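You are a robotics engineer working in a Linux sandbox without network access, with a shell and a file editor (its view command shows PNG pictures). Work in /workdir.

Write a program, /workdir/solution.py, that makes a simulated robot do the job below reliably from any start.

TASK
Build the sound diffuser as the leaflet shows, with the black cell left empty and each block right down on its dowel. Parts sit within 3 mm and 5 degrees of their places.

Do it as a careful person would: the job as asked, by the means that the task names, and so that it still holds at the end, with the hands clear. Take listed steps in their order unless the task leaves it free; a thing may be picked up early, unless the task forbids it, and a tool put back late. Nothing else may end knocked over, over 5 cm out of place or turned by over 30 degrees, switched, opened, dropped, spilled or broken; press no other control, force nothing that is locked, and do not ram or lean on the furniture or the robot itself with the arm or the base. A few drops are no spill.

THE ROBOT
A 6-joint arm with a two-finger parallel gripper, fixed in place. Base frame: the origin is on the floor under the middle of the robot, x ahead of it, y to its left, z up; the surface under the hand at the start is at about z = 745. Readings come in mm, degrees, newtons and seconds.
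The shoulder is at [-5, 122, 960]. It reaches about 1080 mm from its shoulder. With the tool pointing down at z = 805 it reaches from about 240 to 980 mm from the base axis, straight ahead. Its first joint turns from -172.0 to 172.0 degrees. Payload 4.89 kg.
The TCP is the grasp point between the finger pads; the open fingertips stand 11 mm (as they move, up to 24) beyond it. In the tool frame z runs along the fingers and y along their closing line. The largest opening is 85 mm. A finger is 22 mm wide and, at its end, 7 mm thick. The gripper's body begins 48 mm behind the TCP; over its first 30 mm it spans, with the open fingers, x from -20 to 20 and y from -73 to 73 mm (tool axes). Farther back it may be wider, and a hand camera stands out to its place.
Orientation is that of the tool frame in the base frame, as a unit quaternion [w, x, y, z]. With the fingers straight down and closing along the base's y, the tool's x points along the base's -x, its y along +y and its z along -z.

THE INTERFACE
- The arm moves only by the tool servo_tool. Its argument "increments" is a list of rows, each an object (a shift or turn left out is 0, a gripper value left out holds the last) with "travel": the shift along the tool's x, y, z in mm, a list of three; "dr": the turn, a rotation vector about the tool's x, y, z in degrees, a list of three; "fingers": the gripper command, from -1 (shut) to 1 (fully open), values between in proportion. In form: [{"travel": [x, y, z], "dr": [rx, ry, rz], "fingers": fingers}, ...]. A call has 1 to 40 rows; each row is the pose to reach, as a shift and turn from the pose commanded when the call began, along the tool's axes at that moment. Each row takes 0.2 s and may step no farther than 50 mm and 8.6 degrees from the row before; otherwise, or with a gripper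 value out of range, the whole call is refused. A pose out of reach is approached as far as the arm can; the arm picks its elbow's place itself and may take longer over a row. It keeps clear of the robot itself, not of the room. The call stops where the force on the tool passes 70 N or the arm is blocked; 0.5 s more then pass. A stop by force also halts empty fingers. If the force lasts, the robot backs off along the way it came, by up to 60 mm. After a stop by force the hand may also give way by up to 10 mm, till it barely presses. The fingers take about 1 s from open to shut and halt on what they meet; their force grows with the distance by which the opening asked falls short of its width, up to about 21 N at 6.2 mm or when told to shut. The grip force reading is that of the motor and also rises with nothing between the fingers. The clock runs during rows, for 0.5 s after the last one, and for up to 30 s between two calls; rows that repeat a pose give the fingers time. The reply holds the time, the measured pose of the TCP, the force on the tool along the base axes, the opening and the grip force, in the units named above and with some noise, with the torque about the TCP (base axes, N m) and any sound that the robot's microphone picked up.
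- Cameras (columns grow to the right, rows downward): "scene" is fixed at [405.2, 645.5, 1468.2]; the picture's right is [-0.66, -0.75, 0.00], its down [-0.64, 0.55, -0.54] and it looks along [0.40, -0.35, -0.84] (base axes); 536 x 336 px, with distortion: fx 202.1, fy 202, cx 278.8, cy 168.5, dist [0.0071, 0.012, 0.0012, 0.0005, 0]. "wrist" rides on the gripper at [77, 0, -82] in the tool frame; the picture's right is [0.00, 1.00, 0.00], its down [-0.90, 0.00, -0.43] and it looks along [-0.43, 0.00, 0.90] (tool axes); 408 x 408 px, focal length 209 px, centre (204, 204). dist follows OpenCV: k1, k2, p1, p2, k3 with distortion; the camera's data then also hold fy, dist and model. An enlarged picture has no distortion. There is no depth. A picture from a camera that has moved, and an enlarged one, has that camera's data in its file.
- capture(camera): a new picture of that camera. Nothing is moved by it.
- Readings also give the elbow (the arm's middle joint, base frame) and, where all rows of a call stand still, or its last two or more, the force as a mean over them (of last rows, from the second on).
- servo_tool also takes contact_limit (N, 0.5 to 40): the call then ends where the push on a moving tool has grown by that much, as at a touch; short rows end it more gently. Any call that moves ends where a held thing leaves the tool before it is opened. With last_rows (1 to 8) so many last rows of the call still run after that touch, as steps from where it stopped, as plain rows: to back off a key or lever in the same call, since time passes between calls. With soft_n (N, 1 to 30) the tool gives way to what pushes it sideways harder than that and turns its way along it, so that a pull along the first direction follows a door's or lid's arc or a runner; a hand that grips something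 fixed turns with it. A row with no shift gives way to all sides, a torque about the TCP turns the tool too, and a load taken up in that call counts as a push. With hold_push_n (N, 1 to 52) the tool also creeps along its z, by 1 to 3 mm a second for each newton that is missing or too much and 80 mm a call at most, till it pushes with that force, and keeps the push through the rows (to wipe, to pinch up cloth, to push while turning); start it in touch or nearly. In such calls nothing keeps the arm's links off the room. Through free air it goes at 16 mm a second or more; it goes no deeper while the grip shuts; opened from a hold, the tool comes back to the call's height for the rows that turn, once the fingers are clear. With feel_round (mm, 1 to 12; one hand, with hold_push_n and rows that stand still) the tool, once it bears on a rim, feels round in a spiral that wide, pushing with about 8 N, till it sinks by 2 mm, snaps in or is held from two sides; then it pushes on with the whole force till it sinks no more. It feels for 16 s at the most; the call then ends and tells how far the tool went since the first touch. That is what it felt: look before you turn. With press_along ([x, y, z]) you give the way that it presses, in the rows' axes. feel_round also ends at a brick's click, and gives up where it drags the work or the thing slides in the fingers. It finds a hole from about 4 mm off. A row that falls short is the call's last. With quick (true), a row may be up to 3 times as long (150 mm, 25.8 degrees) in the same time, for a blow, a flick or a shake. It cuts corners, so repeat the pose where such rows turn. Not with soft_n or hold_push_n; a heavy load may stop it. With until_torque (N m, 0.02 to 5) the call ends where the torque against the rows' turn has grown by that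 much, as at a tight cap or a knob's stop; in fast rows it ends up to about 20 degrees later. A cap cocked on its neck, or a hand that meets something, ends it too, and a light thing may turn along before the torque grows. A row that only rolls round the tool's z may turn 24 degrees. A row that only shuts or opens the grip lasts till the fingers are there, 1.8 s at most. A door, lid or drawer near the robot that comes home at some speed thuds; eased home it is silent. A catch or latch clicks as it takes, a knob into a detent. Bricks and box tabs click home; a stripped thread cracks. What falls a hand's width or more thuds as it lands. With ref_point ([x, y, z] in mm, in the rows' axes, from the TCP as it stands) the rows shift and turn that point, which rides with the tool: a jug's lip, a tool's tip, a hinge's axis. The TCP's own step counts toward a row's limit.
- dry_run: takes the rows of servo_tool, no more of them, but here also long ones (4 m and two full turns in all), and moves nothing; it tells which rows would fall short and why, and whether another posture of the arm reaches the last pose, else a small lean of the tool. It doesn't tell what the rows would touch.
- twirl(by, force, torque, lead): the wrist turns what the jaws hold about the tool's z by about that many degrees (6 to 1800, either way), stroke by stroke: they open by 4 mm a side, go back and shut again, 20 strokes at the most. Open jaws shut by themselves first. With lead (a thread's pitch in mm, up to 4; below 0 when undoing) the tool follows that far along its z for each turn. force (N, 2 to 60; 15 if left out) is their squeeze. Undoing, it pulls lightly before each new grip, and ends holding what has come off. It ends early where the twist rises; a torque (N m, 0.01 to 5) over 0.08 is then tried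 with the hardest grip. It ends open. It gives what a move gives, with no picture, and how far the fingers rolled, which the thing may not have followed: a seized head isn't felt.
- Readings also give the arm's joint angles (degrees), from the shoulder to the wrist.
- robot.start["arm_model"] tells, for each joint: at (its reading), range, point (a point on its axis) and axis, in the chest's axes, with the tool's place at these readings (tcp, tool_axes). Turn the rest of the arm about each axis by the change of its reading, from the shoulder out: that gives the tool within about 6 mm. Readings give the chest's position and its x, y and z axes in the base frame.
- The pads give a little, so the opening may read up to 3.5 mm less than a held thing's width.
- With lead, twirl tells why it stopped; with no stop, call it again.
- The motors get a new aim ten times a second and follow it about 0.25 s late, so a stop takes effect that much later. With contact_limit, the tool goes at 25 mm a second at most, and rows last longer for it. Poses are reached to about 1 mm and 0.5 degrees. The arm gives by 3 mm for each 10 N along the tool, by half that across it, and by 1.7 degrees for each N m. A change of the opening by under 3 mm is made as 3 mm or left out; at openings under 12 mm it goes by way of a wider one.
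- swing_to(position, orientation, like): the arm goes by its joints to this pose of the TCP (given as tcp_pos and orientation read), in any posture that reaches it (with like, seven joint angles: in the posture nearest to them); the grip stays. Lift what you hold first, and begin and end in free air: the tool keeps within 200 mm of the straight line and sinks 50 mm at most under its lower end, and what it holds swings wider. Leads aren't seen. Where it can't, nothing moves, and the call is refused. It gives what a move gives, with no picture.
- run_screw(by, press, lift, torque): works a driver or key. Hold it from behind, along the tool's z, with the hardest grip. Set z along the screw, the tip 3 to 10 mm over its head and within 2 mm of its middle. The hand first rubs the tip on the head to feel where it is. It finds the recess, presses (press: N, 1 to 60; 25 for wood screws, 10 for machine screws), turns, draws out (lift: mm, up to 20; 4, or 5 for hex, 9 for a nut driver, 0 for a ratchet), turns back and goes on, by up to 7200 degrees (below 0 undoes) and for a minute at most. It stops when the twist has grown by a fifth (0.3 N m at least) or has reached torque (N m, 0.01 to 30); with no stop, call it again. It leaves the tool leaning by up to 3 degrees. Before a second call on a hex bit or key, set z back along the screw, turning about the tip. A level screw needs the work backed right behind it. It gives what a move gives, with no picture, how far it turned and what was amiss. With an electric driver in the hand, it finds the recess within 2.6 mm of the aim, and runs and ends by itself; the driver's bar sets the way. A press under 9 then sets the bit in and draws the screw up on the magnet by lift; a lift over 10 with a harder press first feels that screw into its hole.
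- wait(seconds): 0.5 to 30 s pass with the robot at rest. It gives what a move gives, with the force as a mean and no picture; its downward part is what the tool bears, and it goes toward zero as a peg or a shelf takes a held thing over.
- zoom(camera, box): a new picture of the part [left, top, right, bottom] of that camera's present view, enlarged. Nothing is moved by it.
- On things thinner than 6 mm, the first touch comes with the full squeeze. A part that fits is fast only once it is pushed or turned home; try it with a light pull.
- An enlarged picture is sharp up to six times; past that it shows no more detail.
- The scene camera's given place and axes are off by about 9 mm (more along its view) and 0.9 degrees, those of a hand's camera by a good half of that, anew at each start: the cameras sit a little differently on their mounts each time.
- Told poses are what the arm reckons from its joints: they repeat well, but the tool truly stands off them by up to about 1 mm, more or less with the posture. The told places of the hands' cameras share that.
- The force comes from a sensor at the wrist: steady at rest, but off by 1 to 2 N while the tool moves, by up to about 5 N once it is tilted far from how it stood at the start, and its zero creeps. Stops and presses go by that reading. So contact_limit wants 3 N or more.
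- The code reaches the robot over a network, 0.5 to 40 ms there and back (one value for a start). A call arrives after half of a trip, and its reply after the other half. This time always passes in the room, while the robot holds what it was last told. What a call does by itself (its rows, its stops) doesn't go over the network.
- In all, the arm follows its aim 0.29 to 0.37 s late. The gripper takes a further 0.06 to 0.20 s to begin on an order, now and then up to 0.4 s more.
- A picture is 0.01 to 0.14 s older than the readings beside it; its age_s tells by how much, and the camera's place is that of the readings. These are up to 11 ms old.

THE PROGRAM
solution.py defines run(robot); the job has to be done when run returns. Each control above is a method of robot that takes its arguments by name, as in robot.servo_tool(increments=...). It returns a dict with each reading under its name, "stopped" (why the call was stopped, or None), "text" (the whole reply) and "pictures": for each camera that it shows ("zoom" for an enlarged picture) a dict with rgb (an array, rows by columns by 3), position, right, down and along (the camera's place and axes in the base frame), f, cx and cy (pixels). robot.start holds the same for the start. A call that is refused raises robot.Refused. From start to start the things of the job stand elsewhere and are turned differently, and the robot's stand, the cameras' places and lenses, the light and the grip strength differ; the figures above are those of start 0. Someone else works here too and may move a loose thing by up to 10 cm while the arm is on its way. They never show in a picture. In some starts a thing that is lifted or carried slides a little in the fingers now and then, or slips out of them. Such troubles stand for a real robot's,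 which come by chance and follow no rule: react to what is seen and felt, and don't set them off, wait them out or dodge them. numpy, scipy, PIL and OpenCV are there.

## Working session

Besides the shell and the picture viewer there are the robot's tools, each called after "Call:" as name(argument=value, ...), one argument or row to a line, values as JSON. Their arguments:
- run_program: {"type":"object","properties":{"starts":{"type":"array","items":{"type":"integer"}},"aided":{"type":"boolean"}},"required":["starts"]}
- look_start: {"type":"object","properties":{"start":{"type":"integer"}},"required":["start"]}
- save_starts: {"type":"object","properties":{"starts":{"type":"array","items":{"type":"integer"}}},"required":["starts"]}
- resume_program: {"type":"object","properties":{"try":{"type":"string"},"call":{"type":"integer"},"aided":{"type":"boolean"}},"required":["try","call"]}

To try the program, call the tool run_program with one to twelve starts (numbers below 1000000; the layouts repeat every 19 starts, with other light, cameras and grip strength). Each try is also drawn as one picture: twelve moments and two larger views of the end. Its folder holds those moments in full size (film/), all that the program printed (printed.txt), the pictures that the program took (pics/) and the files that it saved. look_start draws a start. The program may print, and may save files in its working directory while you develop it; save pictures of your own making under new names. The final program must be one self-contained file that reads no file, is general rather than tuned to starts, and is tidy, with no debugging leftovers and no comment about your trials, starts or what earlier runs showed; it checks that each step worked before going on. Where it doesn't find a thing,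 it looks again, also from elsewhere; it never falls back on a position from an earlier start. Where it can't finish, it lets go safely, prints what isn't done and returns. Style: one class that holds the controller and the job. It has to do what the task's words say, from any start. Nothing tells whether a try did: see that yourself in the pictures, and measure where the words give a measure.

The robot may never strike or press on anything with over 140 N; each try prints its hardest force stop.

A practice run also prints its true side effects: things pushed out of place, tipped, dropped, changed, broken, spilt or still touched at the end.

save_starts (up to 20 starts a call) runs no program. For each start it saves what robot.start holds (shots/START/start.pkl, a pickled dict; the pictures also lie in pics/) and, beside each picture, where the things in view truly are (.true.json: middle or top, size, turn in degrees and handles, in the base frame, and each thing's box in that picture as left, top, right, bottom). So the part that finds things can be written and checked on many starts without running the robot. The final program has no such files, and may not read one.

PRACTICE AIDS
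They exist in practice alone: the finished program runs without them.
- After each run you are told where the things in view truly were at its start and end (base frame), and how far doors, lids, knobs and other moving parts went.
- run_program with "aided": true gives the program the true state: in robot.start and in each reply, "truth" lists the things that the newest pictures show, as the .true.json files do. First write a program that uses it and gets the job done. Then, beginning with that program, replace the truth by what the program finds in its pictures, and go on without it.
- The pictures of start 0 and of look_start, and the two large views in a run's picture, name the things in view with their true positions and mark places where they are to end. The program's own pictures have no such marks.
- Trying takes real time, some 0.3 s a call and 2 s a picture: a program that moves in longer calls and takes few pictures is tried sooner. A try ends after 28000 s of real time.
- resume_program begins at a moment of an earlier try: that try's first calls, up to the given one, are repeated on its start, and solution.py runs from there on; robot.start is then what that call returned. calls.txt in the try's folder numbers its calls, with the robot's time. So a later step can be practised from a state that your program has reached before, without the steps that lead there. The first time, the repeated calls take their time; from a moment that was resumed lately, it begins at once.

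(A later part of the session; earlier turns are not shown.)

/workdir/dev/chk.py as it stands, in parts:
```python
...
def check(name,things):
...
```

Call:
run_program(
  starts=[964,974,988,1010,1041,1061,1072,1094,1119,1125],
)

```text
start 964: the program ran to its end; ended at 555 s after 277 calls; force stops 0; side effects: none; picture: runs/023_start964/film.png
truly, at the start (base frame, mm): diffuser board middle [669.0, 318.0, 759.0], turned -80.0 degrees; short diffuser block middle [566.0, 503.0, 760.0], turned -165.0 degrees; short diffuser block middle [611.0, 157.0, 760.0], turned 74.0 degrees; medium diffuser block middle [714.0, 464.0, 771.0], turned -91.0 degrees; short diffuser block middle [820.0, 244.0, 760.0], turned -81.0 degrees; long diffuser block middle [791.0, 481.0, 782.0], turned -89.0 degrees; short diffuser block middle [847.0, 157.0, 760.0], turned -81.0 degrees; long diffuser block middle [603.0, 564.0, 782.0], turned -97.0 degrees; medium diffuser block middle [505.0, 47.0, 771.0], turned 134.0 degrees; medium diffuser block middle [726.0, 592.0, 771.0], turned -125.0 degrees; longest diffuser block middle [677.0, 56.0, 793.0], turned -88.0 degrees; medium diffuser block middle [922.0, 522.0, 771.0], turned -104.0 degrees; longest diffuser block middle [777.0, 91.0, 793.0], turned -68.0 degrees; long diffuser block middle [618.0, 665.0, 782.0], turned -116.0 degrees; long diffuser block middle [670.0, -26.0, 782.0], turned 6.0 degrees; longest diffuser block middle [843.0, 644.0, 793.0], turned 110.0 degrees
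truly, at the end (base frame, mm): diffuser board middle [669.0, 318.0, 759.0], turned -79.0 degrees; short diffuser block middle [718.0, 390.0, 775.0], turned -169.0 degrees; short diffuser block middle [605.0, 327.0, 775.0], turned 11.0 degrees; medium diffuser block middle [701.0, 261.0, 786.0], turned -169.0 degrees; short diffuser block middle [733.0, 309.0, 775.0], turned -79.0 degrees; long diffuser block middle [620.0, 246.0, 797.0], turned -169.0 degrees; short diffuser block middle [645.0, 335.0, 775.0], turned -79.0 degrees; long diffuser block middle [637.0, 375.0, 797.0], turned -79.0 degrees; medium diffuser block middle [612.0, 286.0, 786.0], turned -169.0 degrees; medium diffuser block middle [693.0, 302.0, 786.0], turned 101.0 degrees; longest diffuser block middle [653.0, 294.0, 808.0], turned -169.0 degrees; medium diffuser block middle [740.0, 269.0, 786.0], turned -79.0 degrees; longest diffuser block middle [685.0, 342.0, 808.0], turned 11.0 degrees; long diffuser block middle [726.0, 349.0, 797.0], turned -79.0 degrees; long diffuser block middle [660.0, 254.0, 797.0], turned 101.0 degrees; longest diffuser block middle [678.0, 382.0, 808.0], turned -169.0 degrees
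The diffuser is built.

start 974: the program ran to its end; ended at 559 s after 281 calls; force stops 0; side effects: none; picture: runs/023_start974/film.png
truly, at the start (base frame, mm): diffuser board middle [758.0, -118.0, 759.0], turned -166.0 degrees; short diffuser block middle [860.0, -274.0, 760.0], turned 66.0 degrees; short diffuser block middle [845.0, 61.0, 760.0], turned 102.0 degrees; medium diffuser block middle [703.0, -279.0, 771.0], turned 75.0 degrees; short diffuser block middle [717.0, 56.0, 760.0], turned 90.0 degrees; long diffuser block middle [635.0, -271.0, 782.0], turned 91.0 degrees; short diffuser block middle [634.0, 54.0, 760.0], turned 91.0 degrees; long diffuser block middle [848.0, -353.0, 782.0], turned 119.0 degrees; medium diffuser block middle [1005.0, 85.0, 771.0], turned 6.0 degrees; medium diffuser block middle [771.0, -313.0, 771.0], turned 91.0 degrees; longest diffuser block middle [755.0, 120.0, 793.0], turned 72.0 degrees; medium diffuser block middle [700.0, -376.0, 771.0], turned 90.0 degrees; longest diffuser block middle [666.0, 151.0, 793.0], turned -55.0 degrees; long diffuser block middle [891.0, -441.0, 782.0], turned 120.0 degrees; long diffuser block middle [738.0, 205.0, 782.0], turned -138.0 degrees; longest diffuser block middle [596.0, -375.0, 793.0], turned -78.0 degrees
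truly, at the end (base frame, mm): diffuser board middle [758.0, -118.0, 759.0], turned -166.0 degrees; short diffuser block middle [764.0, -54.0, 775.0], turned 103.0 degrees; short diffuser block middle [753.0, -182.0, 775.0], turned 14.0 degrees; medium diffuser block middle [743.0, -143.0, 786.0], turned 104.0 degrees; short diffuser block middle [833.0, -163.0, 775.0], turned 104.0 degrees; long diffuser block middle [684.0, -73.0, 797.0], turned 104.0 degrees; short diffuser block middle [774.0, -93.0, 775.0], turned 104.0 degrees; long diffuser block middle [694.0, -113.0, 797.0], turned -167.0 degrees; medium diffuser block middle [724.0, -63.0, 786.0], turned 14.0 degrees; medium diffuser block middle [713.0, -192.0, 786.0], turned 13.0 degrees; longest diffuser block middle [733.0, -103.0, 808.0], turned 13.0 degrees; medium diffuser block middle [703.0, -152.0, 786.0], turned 14.0 degrees; longest diffuser block middle [823.0, -124.0, 808.0], turned 13.0 degrees; long diffuser block middle [814.0, -83.0, 797.0], turned 104.0 degrees; long diffuser block middle [793.0, -173.0, 797.0], turned -166.0 degrees; longest diffuser block middle [783.0, -133.0, 808.0], turned -167.0 degrees
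The diffuser is built.

start 988: the program ran to its end; ended at 594 s after 291 calls; force stops 0; side effects: none; picture: runs/023_start988/film.png
truly, at the start (base frame, mm): diffuser board middle [808.0, 323.0, 759.0], turned -98.0 degrees; short diffuser block middle [628.0, 333.0, 760.0], turned -103.0 degrees; short diffuser block middle [683.0, 143.0, 760.0], turned -95.0 degrees; medium diffuser block middle [732.0, 471.0, 771.0], turned -85.0 degrees; short diffuser block middle [779.0, 154.0, 760.0], turned -96.0 degrees; long diffuser block middle [885.0, 474.0, 782.0], turned -86.0 degrees; short diffuser block middle [869.0, 163.0, 760.0], turned -155.0 degrees; long diffuser block middle [612.0, 527.0, 782.0], turned -71.0 degrees; medium diffuser block middle [658.0, 77.0, 771.0], turned 25.0 degrees; medium diffuser block middle [728.0, 576.0, 771.0], turned -88.0 degrees; longest diffuser block middle [759.0, 40.0, 793.0], turned -125.0 degrees; medium diffuser block middle [857.0, 549.0, 771.0], turned -71.0 degrees; longest diffuser block middle [912.0, 76.0, 793.0], turned -104.0 degrees; long diffuser block middle [584.0, 619.0, 782.0], turned -32.0 degrees; long diffuser block middle [781.0, -42.0, 782.0], turned -84.0 degrees; longest diffuser block middle [753.0, 676.0, 793.0], turned -131.0 degrees
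truly, at the end (base frame, mm): diffuser board middle [808.0, 323.0, 759.0], turned -98.0 degrees; short diffuser block middle [878.0, 375.0, 775.0], turned -98.0 degrees; short diffuser block middle [750.0, 351.0, 775.0], turned -7.0 degrees; medium diffuser block middle [826.0, 299.0, 786.0], turned -98.0 degrees; short diffuser block middle [866.0, 294.0, 775.0], turned -98.0 degrees; long diffuser block middle [796.0, 386.0, 797.0], turned -98.0 degrees; short diffuser block middle [791.0, 346.0, 775.0], turned 172.0 degrees; long diffuser block middle [872.0, 335.0, 797.0], turned -98.0 degrees; medium diffuser block middle [861.0, 253.0, 786.0], turned -8.0 degrees; medium diffuser block middle [820.0, 259.0, 786.0], turned -8.0 degrees; longest diffuser block middle [831.0, 340.0, 808.0], turned -8.0 degrees; medium diffuser block middle [744.0, 311.0, 786.0], turned -8.0 degrees; longest diffuser block middle [785.0, 305.0, 808.0], turned 172.0 degrees; long diffuser block middle [779.0, 264.0, 797.0], turned -98.0 degrees; long diffuser block middle [739.0, 270.0, 797.0], turned -98.0 degrees; longest diffuser block middle [837.0, 380.0, 808.0], turned -98.0 degrees
The diffuser is built.

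start 1010: the program ran to its end; ended at 622 s after 306 calls; force stops 0; side effects: none; picture: runs/023_start1010/film.png
truly, at the start (base frame, mm): diffuser board middle [740.0, 263.0, 759.0], turned 84.0 degrees; short diffuser block middle [692.0, 508.0, 760.0], turned -98.0 degrees; short diffuser block middle [552.0, 151.0, 760.0], turned -122.0 degrees; medium diffuser block middle [697.0, 420.0, 771.0], turned -59.0 degrees; short diffuser block middle [682.0, 97.0, 760.0], turned -98.0 degrees; long diffuser block middle [787.0, 426.0, 782.0], turned -114.0 degrees; short diffuser block middle [748.0, 76.0, 760.0], turned -110.0 degrees; long diffuser block middle [561.0, 364.0, 782.0], turned -85.0 degrees; medium diffuser block middle [445.0, 98.0, 771.0], turned 121.0 degrees; medium diffuser block middle [599.0, 493.0, 771.0], turned -105.0 degrees; longest diffuser block middle [679.0, 26.0, 793.0], turned 24.0 degrees; medium diffuser block middle [890.0, 493.0, 771.0], turned -119.0 degrees; longest diffuser block middle [827.0, 35.0, 793.0], turned -87.0 degrees; long diffuser block middle [582.0, 585.0, 782.0], turned -98.0 degrees; long diffuser block middle [556.0, -104.0, 782.0], turned 166.0 degrees; longest diffuser block middle [821.0, 637.0, 793.0], turned 162.0 degrees
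truly, at the end (base frame, mm): diffuser board middle [740.0, 263.0, 759.0], turned 84.0 degrees; short diffuser block middle [672.0, 208.0, 775.0], turned -97.0 degrees; short diffuser block middle [800.0, 235.0, 775.0], turned -7.0 degrees; medium diffuser block middle [804.0, 276.0, 786.0], turned -6.0 degrees; short diffuser block middle [758.0, 240.0, 775.0], turned 173.0 degrees; long diffuser block middle [768.0, 322.0, 797.0], turned -7.0 degrees; short diffuser block middle [682.0, 290.0, 775.0], turned -97.0 degrees; long diffuser block middle [677.0, 250.0, 797.0], turned -97.0 degrees; medium diffuser block middle [727.0, 326.0, 786.0], turned 173.0 degrees; medium diffuser block middle [722.0, 286.0, 786.0], turned 173.0 degrees; longest diffuser block middle [717.0, 244.0, 808.0], turned 83.0 degrees; medium diffuser block middle [686.0, 331.0, 786.0], turned -97.0 degrees; longest diffuser block middle [713.0, 204.0, 808.0], turned -97.0 degrees; long diffuser block middle [754.0, 199.0, 797.0], turned -97.0 degrees; long diffuser block middle [809.0, 317.0, 797.0], turned 173.0 degrees; longest diffuser block middle [763.0, 281.0, 808.0], turned -6.0 degrees
The diffuser is built.

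start 1041: the program ran to its end; ended at 526 s after 270 calls; force stops 0; side effects: none; picture: runs/023_start1041/film.png
truly, at the start (base frame, mm): diffuser board middle [260.0, 629.0, 759.0], turned 176.0 degrees; short diffuser block middle [410.0, 732.0, 760.0], turned 42.0 degrees; short diffuser block middle [215.0, 862.0, 760.0], turned 179.0 degrees; medium diffuser block middle [417.0, 657.0, 771.0], turned -178.0 degrees; short diffuser block middle [119.0, 737.0, 760.0], turned -93.0 degrees; long diffuser block middle [405.0, 573.0, 782.0], turned -26.0 degrees; short diffuser block middle [103.0, 596.0, 760.0], turned 151.0 degrees; long diffuser block middle [447.0, 839.0, 782.0], turned 157.0 degrees; medium diffuser block middle [138.0, 857.0, 771.0], turned -170.0 degrees; medium diffuser block middle [495.0, 757.0, 771.0], turned -147.0 degrees; longest diffuser block middle [17.0, 690.0, 793.0], turned -163.0 degrees; medium diffuser block middle [497.0, 566.0, 771.0], turned -139.0 degrees; longest diffuser block middle [28.0, 617.0, 793.0], turned -64.0 degrees; long diffuser block middle [610.0, 778.0, 782.0], turned 156.0 degrees; long diffuser block middle [1.0, 851.0, 782.0], turned 8.0 degrees; longest diffuser block middle [585.0, 684.0, 793.0], turned 61.0 degrees
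truly, at the end (base frame, mm): diffuser board middle [261.0, 629.0, 759.0], turned 176.0 degrees; short diffuser block middle [236.0, 570.0, 775.0], turned -5.0 degrees; short diffuser block middle [286.0, 689.0, 775.0], turned -94.0 degrees; medium diffuser block middle [194.0, 573.0, 786.0], turned -95.0 degrees; short diffuser block middle [317.0, 563.0, 775.0], turned 85.0 degrees; long diffuser block middle [324.0, 645.0, 797.0], turned -5.0 degrees; short diffuser block middle [283.0, 648.0, 775.0], turned 175.0 degrees; long diffuser block middle [204.0, 696.0, 797.0], turned 85.0 degrees; medium diffuser block middle [198.0, 614.0, 786.0], turned 85.0 degrees; medium diffuser block middle [239.0, 610.0, 786.0], turned -95.0 degrees; longest diffuser block middle [242.0, 651.0, 808.0], turned 175.0 degrees; medium diffuser block middle [245.0, 692.0, 786.0], turned -95.0 degrees; longest diffuser block middle [280.0, 608.0, 808.0], turned -4.0 degrees; long diffuser block middle [201.0, 655.0, 797.0], turned -4.0 degrees; long diffuser block middle [277.0, 566.0, 797.0], turned -5.0 degrees; longest diffuser block middle [320.0, 604.0, 808.0], turned -5.0 degrees
The diffuser is built.

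start 1061: the program ran to its end; ended at 644 s after 327 calls; force stops 0; side effects: none; picture: runs/023_start1061/film.png
truly, at the start (base frame, mm): diffuser board middle [603.0, 414.0, 759.0], turned 134.0 degrees; short diffuser block middle [722.0, 582.0, 760.0], turned -85.0 degrees; short diffuser block middle [650.0, 562.0, 760.0], turned 139.0 degrees; medium diffuser block middle [780.0, 359.0, 771.0], turned 121.0 degrees; short diffuser block middle [590.0, 601.0, 760.0], turned 117.0 degrees; long diffuser block middle [676.0, 271.0, 782.0], turned 161.0 degrees; short diffuser block middle [435.0, 450.0, 760.0], turned 134.0 degrees; long diffuser block middle [860.0, 345.0, 782.0], turned 123.0 degrees; medium diffuser block middle [652.0, 694.0, 771.0], turned 100.0 degrees; medium diffuser block middle [730.0, 314.0, 771.0], turned 148.0 degrees; longest diffuser block middle [439.0, 586.0, 793.0], turned 164.0 degrees; medium diffuser block middle [690.0, 181.0, 771.0], turned 141.0 degrees; longest diffuser block middle [368.0, 547.0, 793.0], turned 44.0 degrees; long diffuser block middle [913.0, 219.0, 782.0], turned 53.0 degrees; long diffuser block middle [489.0, 804.0, 782.0], turned 9.0 degrees; longest diffuser block middle [774.0, 166.0, 793.0], turned 130.0 degrees
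truly, at the end (base frame, mm): diffuser board middle [604.0, 414.0, 759.0], turned 134.0 degrees; short diffuser block middle [633.0, 413.0, 775.0], turned -46.0 degrees; short diffuser block middle [546.0, 385.0, 775.0], turned 134.0 degrees; medium diffuser block middle [546.0, 443.0, 786.0], turned 44.0 degrees; short diffuser block middle [602.0, 327.0, 775.0], turned 134.0 degrees; long diffuser block middle [605.0, 501.0, 797.0], turned 134.0 degrees; short diffuser block middle [662.0, 442.0, 775.0], turned -136.0 degrees; long diffuser block middle [662.0, 384.0, 797.0], turned 134.0 degrees; medium diffuser block middle [633.0, 471.0, 786.0], turned 134.0 degrees; medium diffuser block middle [517.0, 414.0, 786.0], turned -136.0 degrees; longest diffuser block middle [605.0, 443.0, 808.0], turned 134.0 degrees; medium diffuser block middle [575.0, 414.0, 786.0], turned 134.0 degrees; longest diffuser block middle [604.0, 385.0, 808.0], turned 44.0 degrees; long diffuser block middle [574.0, 356.0, 797.0], turned 44.0 degrees; long diffuser block middle [575.0, 472.0, 797.0], turned 44.0 degrees; longest diffuser block middle [632.0, 355.0, 808.0], turned 44.0 degrees
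The diffuser is built.

start 1072: the program ran to its end; ended at 513 s after 260 calls; force stops 0; side effects: none; picture: runs/023_start1072/film.png
truly, at the start (base frame, mm): diffuser board middle [594.0, 254.0, 759.0], turned -4.0 degrees; short diffuser block middle [539.0, 432.0, 760.0], turned 101.0 degrees; short diffuser block middle [649.0, 83.0, 760.0], turned -110.0 degrees; medium diffuser block middle [819.0, 373.0, 771.0], turned -122.0 degrees; short diffuser block middle [840.0, 199.0, 760.0], turned -85.0 degrees; long diffuser block middle [739.0, 347.0, 782.0], turned -89.0 degrees; short diffuser block middle [768.0, 168.0, 760.0], turned 86.0 degrees; long diffuser block middle [619.0, 497.0, 782.0], turned -66.0 degrees; medium diffuser block middle [565.0, 65.0, 771.0], turned -107.0 degrees; medium diffuser block middle [709.0, 522.0, 771.0], turned -93.0 degrees; longest diffuser block middle [721.0, 16.0, 793.0], turned -102.0 degrees; medium diffuser block middle [789.0, 513.0, 771.0], turned -111.0 degrees; longest diffuser block middle [854.0, -4.0, 793.0], turned -86.0 degrees; long diffuser block middle [652.0, 614.0, 782.0], turned -114.0 degrees; long diffuser block middle [653.0, -53.0, 782.0], turned 118.0 degrees; longest diffuser block middle [815.0, 592.0, 793.0], turned 178.0 degrees
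truly, at the end (base frame, mm): diffuser board middle [594.0, 254.0, 759.0], turned -4.0 degrees; short diffuser block middle [620.0, 314.0, 775.0], turned 176.0 degrees; short diffuser block middle [537.0, 320.0, 775.0], turned -94.0 degrees; medium diffuser block middle [660.0, 311.0, 786.0], turned 176.0 degrees; short diffuser block middle [570.0, 195.0, 775.0], turned -4.0 degrees; long diffuser block middle [651.0, 189.0, 797.0], turned -4.0 degrees; short diffuser block middle [572.0, 235.0, 775.0], turned 86.0 degrees; long diffuser block middle [532.0, 239.0, 797.0], turned -94.0 degrees; medium diffuser block middle [616.0, 273.0, 786.0], turned 176.0 degrees; medium diffuser block middle [610.0, 192.0, 786.0], turned -94.0 degrees; longest diffuser block middle [613.0, 232.0, 808.0], turned -4.0 degrees; medium diffuser block middle [657.0, 270.0, 786.0], turned -4.0 degrees; longest diffuser block middle [576.0, 276.0, 808.0], turned -4.0 degrees; long diffuser block middle [654.0, 230.0, 797.0], turned 176.0 degrees; long diffuser block middle [579.0, 317.0, 797.0], turned 86.0 degrees; longest diffuser block middle [535.0, 280.0, 808.0], turned 86.0 degrees
The diffuser is built.

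start 1094: the program ran to its end; ended at 481 s after 260 calls; force stops 0; side effects: none; picture: runs/023_start1094/film.png
truly, at the start (base frame, mm): diffuser board middle [644.0, 306.0, 759.0], turned -5.0 degrees; short diffuser block middle [594.0, 503.0, 760.0], turned -66.0 degrees; short diffuser block middle [545.0, 164.0, 760.0], turned -87.0 degrees; medium diffuser block middle [679.0, 469.0, 771.0], turned -69.0 degrees; short diffuser block middle [657.0, 160.0, 760.0], turned -82.0 degrees; long diffuser block middle [765.0, 461.0, 782.0], turned -89.0 degrees; short diffuser block middle [733.0, 164.0, 760.0], turned -95.0 degrees; long diffuser block middle [520.0, 466.0, 782.0], turned 163.0 degrees; medium diffuser block middle [658.0, 16.0, 771.0], turned 126.0 degrees; medium diffuser block middle [670.0, 553.0, 771.0], turned -110.0 degrees; longest diffuser block middle [683.0, 89.0, 793.0], turned -91.0 degrees; medium diffuser block middle [795.0, 551.0, 771.0], turned -108.0 degrees; longest diffuser block middle [756.0, 89.0, 793.0], turned -99.0 degrees; long diffuser block middle [519.0, 709.0, 782.0], turned 68.0 degrees; long diffuser block middle [456.0, 140.0, 782.0], turned 75.0 degrees; longest diffuser block middle [659.0, 686.0, 793.0], turned 23.0 degrees
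truly, at the end (base frame, mm): diffuser board middle [644.0, 305.0, 759.0], turned -5.0 degrees; short diffuser block middle [589.0, 372.0, 775.0], turned -95.0 degrees; short diffuser block middle [618.0, 246.0, 775.0], turned -5.0 degrees; medium diffuser block middle [666.0, 324.0, 786.0], turned -5.0 degrees; short diffuser block middle [670.0, 364.0, 775.0], turned -95.0 degrees; long diffuser block middle [700.0, 238.0, 797.0], turned -5.0 degrees; short diffuser block middle [622.0, 287.0, 775.0], turned -96.0 degrees; long diffuser block middle [581.0, 291.0, 797.0], turned 175.0 degrees; medium diffuser block middle [708.0, 320.0, 786.0], turned 85.0 degrees; medium diffuser block middle [659.0, 242.0, 786.0], turned -95.0 degrees; longest diffuser block middle [626.0, 328.0, 808.0], turned -5.0 degrees; medium diffuser block middle [711.0, 361.0, 786.0], turned 174.0 degrees; longest diffuser block middle [663.0, 283.0, 808.0], turned -96.0 degrees; long diffuser block middle [630.0, 368.0, 797.0], turned 85.0 degrees; long diffuser block middle [704.0, 279.0, 797.0], turned -6.0 degrees; longest diffuser block middle [585.0, 332.0, 808.0], turned 84.0 degrees
The diffuser is built.

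start 1119: the program ran to its end; ended at 508 s after 259 calls; force stops 0; side effects: none; picture: runs/023_start1119/film.png
truly, at the start (base frame, mm): diffuser board middle [716.0, 275.0, 759.0], turned -102.0 degrees; short diffuser block middle [523.0, 364.0, 760.0], turned 97.0 degrees; short diffuser block middle [532.0, 148.0, 760.0], turned 103.0 degrees; medium diffuser block middle [711.0, 437.0, 771.0], turned -91.0 degrees; short diffuser block middle [672.0, 120.0, 760.0], turned -70.0 degrees; long diffuser block middle [785.0, 434.0, 782.0], turned -84.0 degrees; short diffuser block middle [740.0, 91.0, 760.0], turned -115.0 degrees; long diffuser block middle [578.0, 452.0, 782.0], turned -90.0 degrees; medium diffuser block middle [561.0, -23.0, 771.0], turned 64.0 degrees; medium diffuser block middle [654.0, 526.0, 771.0], turned -120.0 degrees; longest diffuser block middle [712.0, 13.0, 793.0], turned -67.0 degrees; medium diffuser block middle [785.0, 502.0, 771.0], turned -90.0 degrees; longest diffuser block middle [809.0, 47.0, 793.0], turned -93.0 degrees; long diffuser block middle [506.0, 526.0, 782.0], turned -89.0 degrees; long diffuser block middle [693.0, -104.0, 782.0], turned 95.0 degrees; longest diffuser block middle [762.0, 607.0, 793.0], turned 19.0 degrees
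truly, at the end (base frame, mm): diffuser board middle [716.0, 275.0, 759.0], turned -102.0 degrees; short diffuser block middle [772.0, 242.0, 775.0], turned 77.0 degrees; short diffuser block middle [700.0, 300.0, 775.0], turned 78.0 degrees; medium diffuser block middle [763.0, 202.0, 786.0], turned -12.0 degrees; short diffuser block middle [660.0, 308.0, 775.0], turned -102.0 degrees; long diffuser block middle [781.0, 282.0, 797.0], turned -102.0 degrees; short diffuser block middle [789.0, 322.0, 775.0], turned -103.0 degrees; long diffuser block middle [684.0, 219.0, 797.0], turned -12.0 degrees; medium diffuser block middle [651.0, 267.0, 786.0], turned 78.0 degrees; medium diffuser block middle [732.0, 250.0, 786.0], turned 168.0 degrees; longest diffuser block middle [741.0, 291.0, 808.0], turned -12.0 degrees; medium diffuser block middle [724.0, 211.0, 786.0], turned -12.0 degrees; longest diffuser block middle [692.0, 259.0, 808.0], turned -102.0 degrees; long diffuser block middle [643.0, 227.0, 797.0], turned -103.0 degrees; long diffuser block middle [709.0, 340.0, 797.0], turned 78.0 degrees; longest diffuser block middle [749.0, 330.0, 808.0], turned -102.0 degrees
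The diffuser is built.

start 1125: the program ran to its end; ended at 540 s after 286 calls; force stops 0; side effects: none; picture: runs/023_start1125/film.png
truly, at the start (base frame, mm): diffuser board middle [659.0, 224.0, 759.0], turned -84.0 degrees; short diffuser block middle [583.0, 371.0, 760.0], turned -104.0 degrees; short diffuser block middle [509.0, 121.0, 760.0], turned -121.0 degrees; medium diffuser block middle [655.0, 382.0, 771.0], turned -88.0 degrees; short diffuser block middle [589.0, 70.0, 760.0], turned -90.0 degrees; long diffuser block middle [727.0, 384.0, 782.0], turned -87.0 degrees; short diffuser block middle [753.0, 50.0, 760.0], turned -89.0 degrees; long diffuser block middle [491.0, 378.0, 782.0], turned -100.0 degrees; medium diffuser block middle [469.0, 40.0, 771.0], turned 148.0 degrees; medium diffuser block middle [662.0, 449.0, 771.0], turned -105.0 degrees; longest diffuser block middle [602.0, -1.0, 793.0], turned 19.0 degrees; medium diffuser block middle [755.0, 470.0, 771.0], turned -86.0 degrees; longest diffuser block middle [829.0, 10.0, 793.0], turned -61.0 degrees; long diffuser block middle [552.0, 503.0, 782.0], turned -122.0 degrees; long diffuser block middle [676.0, -99.0, 782.0], turned -142.0 degrees; longest diffuser block middle [701.0, 529.0, 793.0], turned -7.0 degrees
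truly, at the end (base frame, mm): diffuser board middle [659.0, 224.0, 759.0], turned -84.0 degrees; short diffuser block middle [636.0, 242.0, 775.0], turned -84.0 degrees; short diffuser block middle [714.0, 292.0, 775.0], turned -84.0 degrees; medium diffuser block middle [727.0, 170.0, 786.0], turned 6.0 degrees; short diffuser block middle [722.0, 210.0, 775.0], turned -174.0 degrees; long diffuser block middle [605.0, 156.0, 797.0], turned -174.0 degrees; short diffuser block middle [595.0, 238.0, 775.0], turned -84.0 degrees; long diffuser block middle [632.0, 283.0, 797.0], turned -84.0 degrees; medium diffuser block middle [600.0, 197.0, 786.0], turned 96.0 degrees; medium diffuser block middle [686.0, 165.0, 786.0], turned -84.0 degrees; longest diffuser block middle [641.0, 201.0, 808.0], turned 96.0 degrees; medium diffuser block middle [682.0, 205.0, 786.0], turned 6.0 degrees; longest diffuser block middle [673.0, 287.0, 808.0], turned 6.0 degrees; long diffuser block middle [718.0, 251.0, 797.0], turned -84.0 degrees; long diffuser block middle [646.0, 160.0, 797.0], turned -84.0 degrees; longest diffuser block middle [677.0, 246.0, 808.0], turned -84.0 degrees
The diffuser is built.
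```

```bash
cd /workdir; ls runs/023_start1061 runs/023_start1061/film; head -5 runs/023_start1061/calls.txt; cat > dev/chk2.py <<'EOF'
"""End poses typed in from the tool's reply: name; board x y yaw; then 15 x 'x y z yaw' in the reply's order."""
import sys,numpy as np
sys.argv=sys.argv[:1]; from chk import check
K='short short medium short long short long medium medium longest medium longest long long longest'.split()
for l in sys.stdin:
    p=[x.split() for x in l.split(';')]
    if len(p)<3: continue
    b=[float(x) for x in p[1]]; assert len(p)==17,(p[0],len(p))
    check(p[0][0],[('diffuser',[b[0],b[1],759],b[2])]+[(k,[float(x) for x in q[:3]],float(q[3])) for k,q in zip(K,p[2:])])
EOF
cd dev; python3 chk2.py <<'EOF'
964;669 318 -79;718 390 775 -169;605 327 775 11;701 261 786 -169;733 309 775 -79;620 246 797 -169;645 335 775 -79;637 375 797 -79;612 286 786 -169;693 302 786 101;653 294 808 -169;740 269 786 -79;685 342 808 11;726 349 797 -79;660 254 797 101;678 382 808 -169
974;758 -118 -166;764 -54 775 103;753 -182 775 14;743 -143 786 104;833 -163 775 104;684 -73 797 104;774 -93 775 104;694 -113 797 -167;724 -63 786 14;713 -192 786 13;733 -103 808 13;703 -152 786 14;823 -124 808 13;814 -83 797 104;793 -173 797 -166;783 -133 808 -167
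988;808 323 -98;878 375 775 -98;750 351 775 -7;826 299 786 -98;866 294 775 -98;796 386 797 -98;791 346 775 172;872 335 797 -98;861 253 786 -8;820 259 786 -8;831 340 808 -8;744 311 786 -8;785 305 808 172;779 264 797 -98;739 270 797 -98;837 380 808 -98
1010;740 263 84;672 208 775 -97;800 235 775 -7;804 276 786 -6;758 240 775 173;768 322 797 -7;682 290 775 -97;677 250 797 -97;727 326 786 173;722 286 786 173;717 244 808 83;686 331 786 -97;713 204 808 -97;754 199 797 -97;809 317 797 173;763 281 808 -6
1041;261 629 176;236 570 775 -5;286 689 775 -94;194 573 786 -95;317 563 775 85;324 645 797 -5;283 648 775 175;204 696 797 85;198 614 786 85;239 610 786 -95;242 651 808 175;245 692 786 -95;280 608 808 -4;201 655 797 -4;277 566 797 -5;320 604 808 -5
1061;604 414 134;633 413 775 -46;546 385 775 134;546 443 786 44;602 327 775 134;605 501 797 134;662 442 775 -136;662 384 797 134;633 471 786 134;517 414 786 -136;605 443 808 134;575 414 786 134;604 385 808 44;574 356 797 44;575 472 797 44;632 355 808 44
1072;594 254 -4;620 314 775 176;537 320 775 -94;660 311 786 176;570 195 775 -4;651 189 797 -4;572 235 775 86;532 239 797 -94;616 273 786 176;610 192 786 -94;613 232 808 -4;657 270 786 -4;576 276 808 -4;654 230 797 176;579 317 797 86;535 280 808 86
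1094;644 305 -5;589 372 775 -95;618 246 775 -5;666 324 786 -5;670 364 775 -95;700 238 797 -5;622 287 775 -96;581 291 797 175;708 320 786 85;659 242 786 -95;626 328 808 -5;711 361 786 174;663 283 808 -96;630 368 797 85;704 279 797 -6;585 332 808 84
1119;716 275 -102;772 242 775 77;700 300 775 78;763 202 786 -12;660 308 775 -102;781 282 797 -102;789 322 775 -103;684 219 797 -12;651 267 786 78;732 250 786 168;741 291 808 -12;724 211 786 -12;692 259 808 -102;643 227 797 -103;709 340 797 78;749 330 808 -102
1125;659 224 -84;636 242 775 -84;714 292 775 -84;727 170 786 6;722 210 775 -174;605 156 797 -174;595 238 775 -84;632 283 797 -84;600 197 786 96;686 165 786 -84;641 201 808 96;682 205 786 6;673 287 808 6;718 251 797 -84;646 160 797 -84;677 246 808 -84
EOF
```

```text
runs/023_start1061:
calls.txt
film
film.png
pics
printed.txt
solution.py

runs/023_start1061/film:
00_0s.png
01_26s.png
02_56s.png
03_88s.png
04_115s.png
05_148s.png
06_195s.png
07_249s.png
08_317s.png
09_421s.png
10_526s.png
11_644s.png
1 4.7 s servo_tool
2 4.7 s capture
3 7.1 s servo_tool
4 7.1 s capture
5 10.2 s servo_tool
964 right cells 15 of 15 worst xy 1.2 z 0.0 yaw 0 quarter 2
974 right cells 15 of 15 worst xy 1.3 z 0.0 yaw 1 quarter 2
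988 right cells 15 of 15 worst xy 1.1 z 0.0 yaw 1 quarter 2
1010 right cells 15 of 15 worst xy 1.6 z 0.0 yaw 1 quarter 2
1041 right cells 15 of 15 worst xy 1.7 z 0.0 yaw 1 quarter 2
1061 right cells 15 of 15 worst xy 1.5 z 0.0 yaw 0 quarter 2
1072 right cells 15 of 15 worst xy 1.6 z 0.0 yaw 0 quarter 2
1094 right cells 15 of 15 worst xy 1.3 z 0.0 yaw 1 quarter 2
1119 right cells 15 of 15 worst xy 0.9 z 0.0 yaw 1 quarter 2
1125 right cells 15 of 15 worst xy 1.2 z 0.0 yaw 0 quarter 2
```

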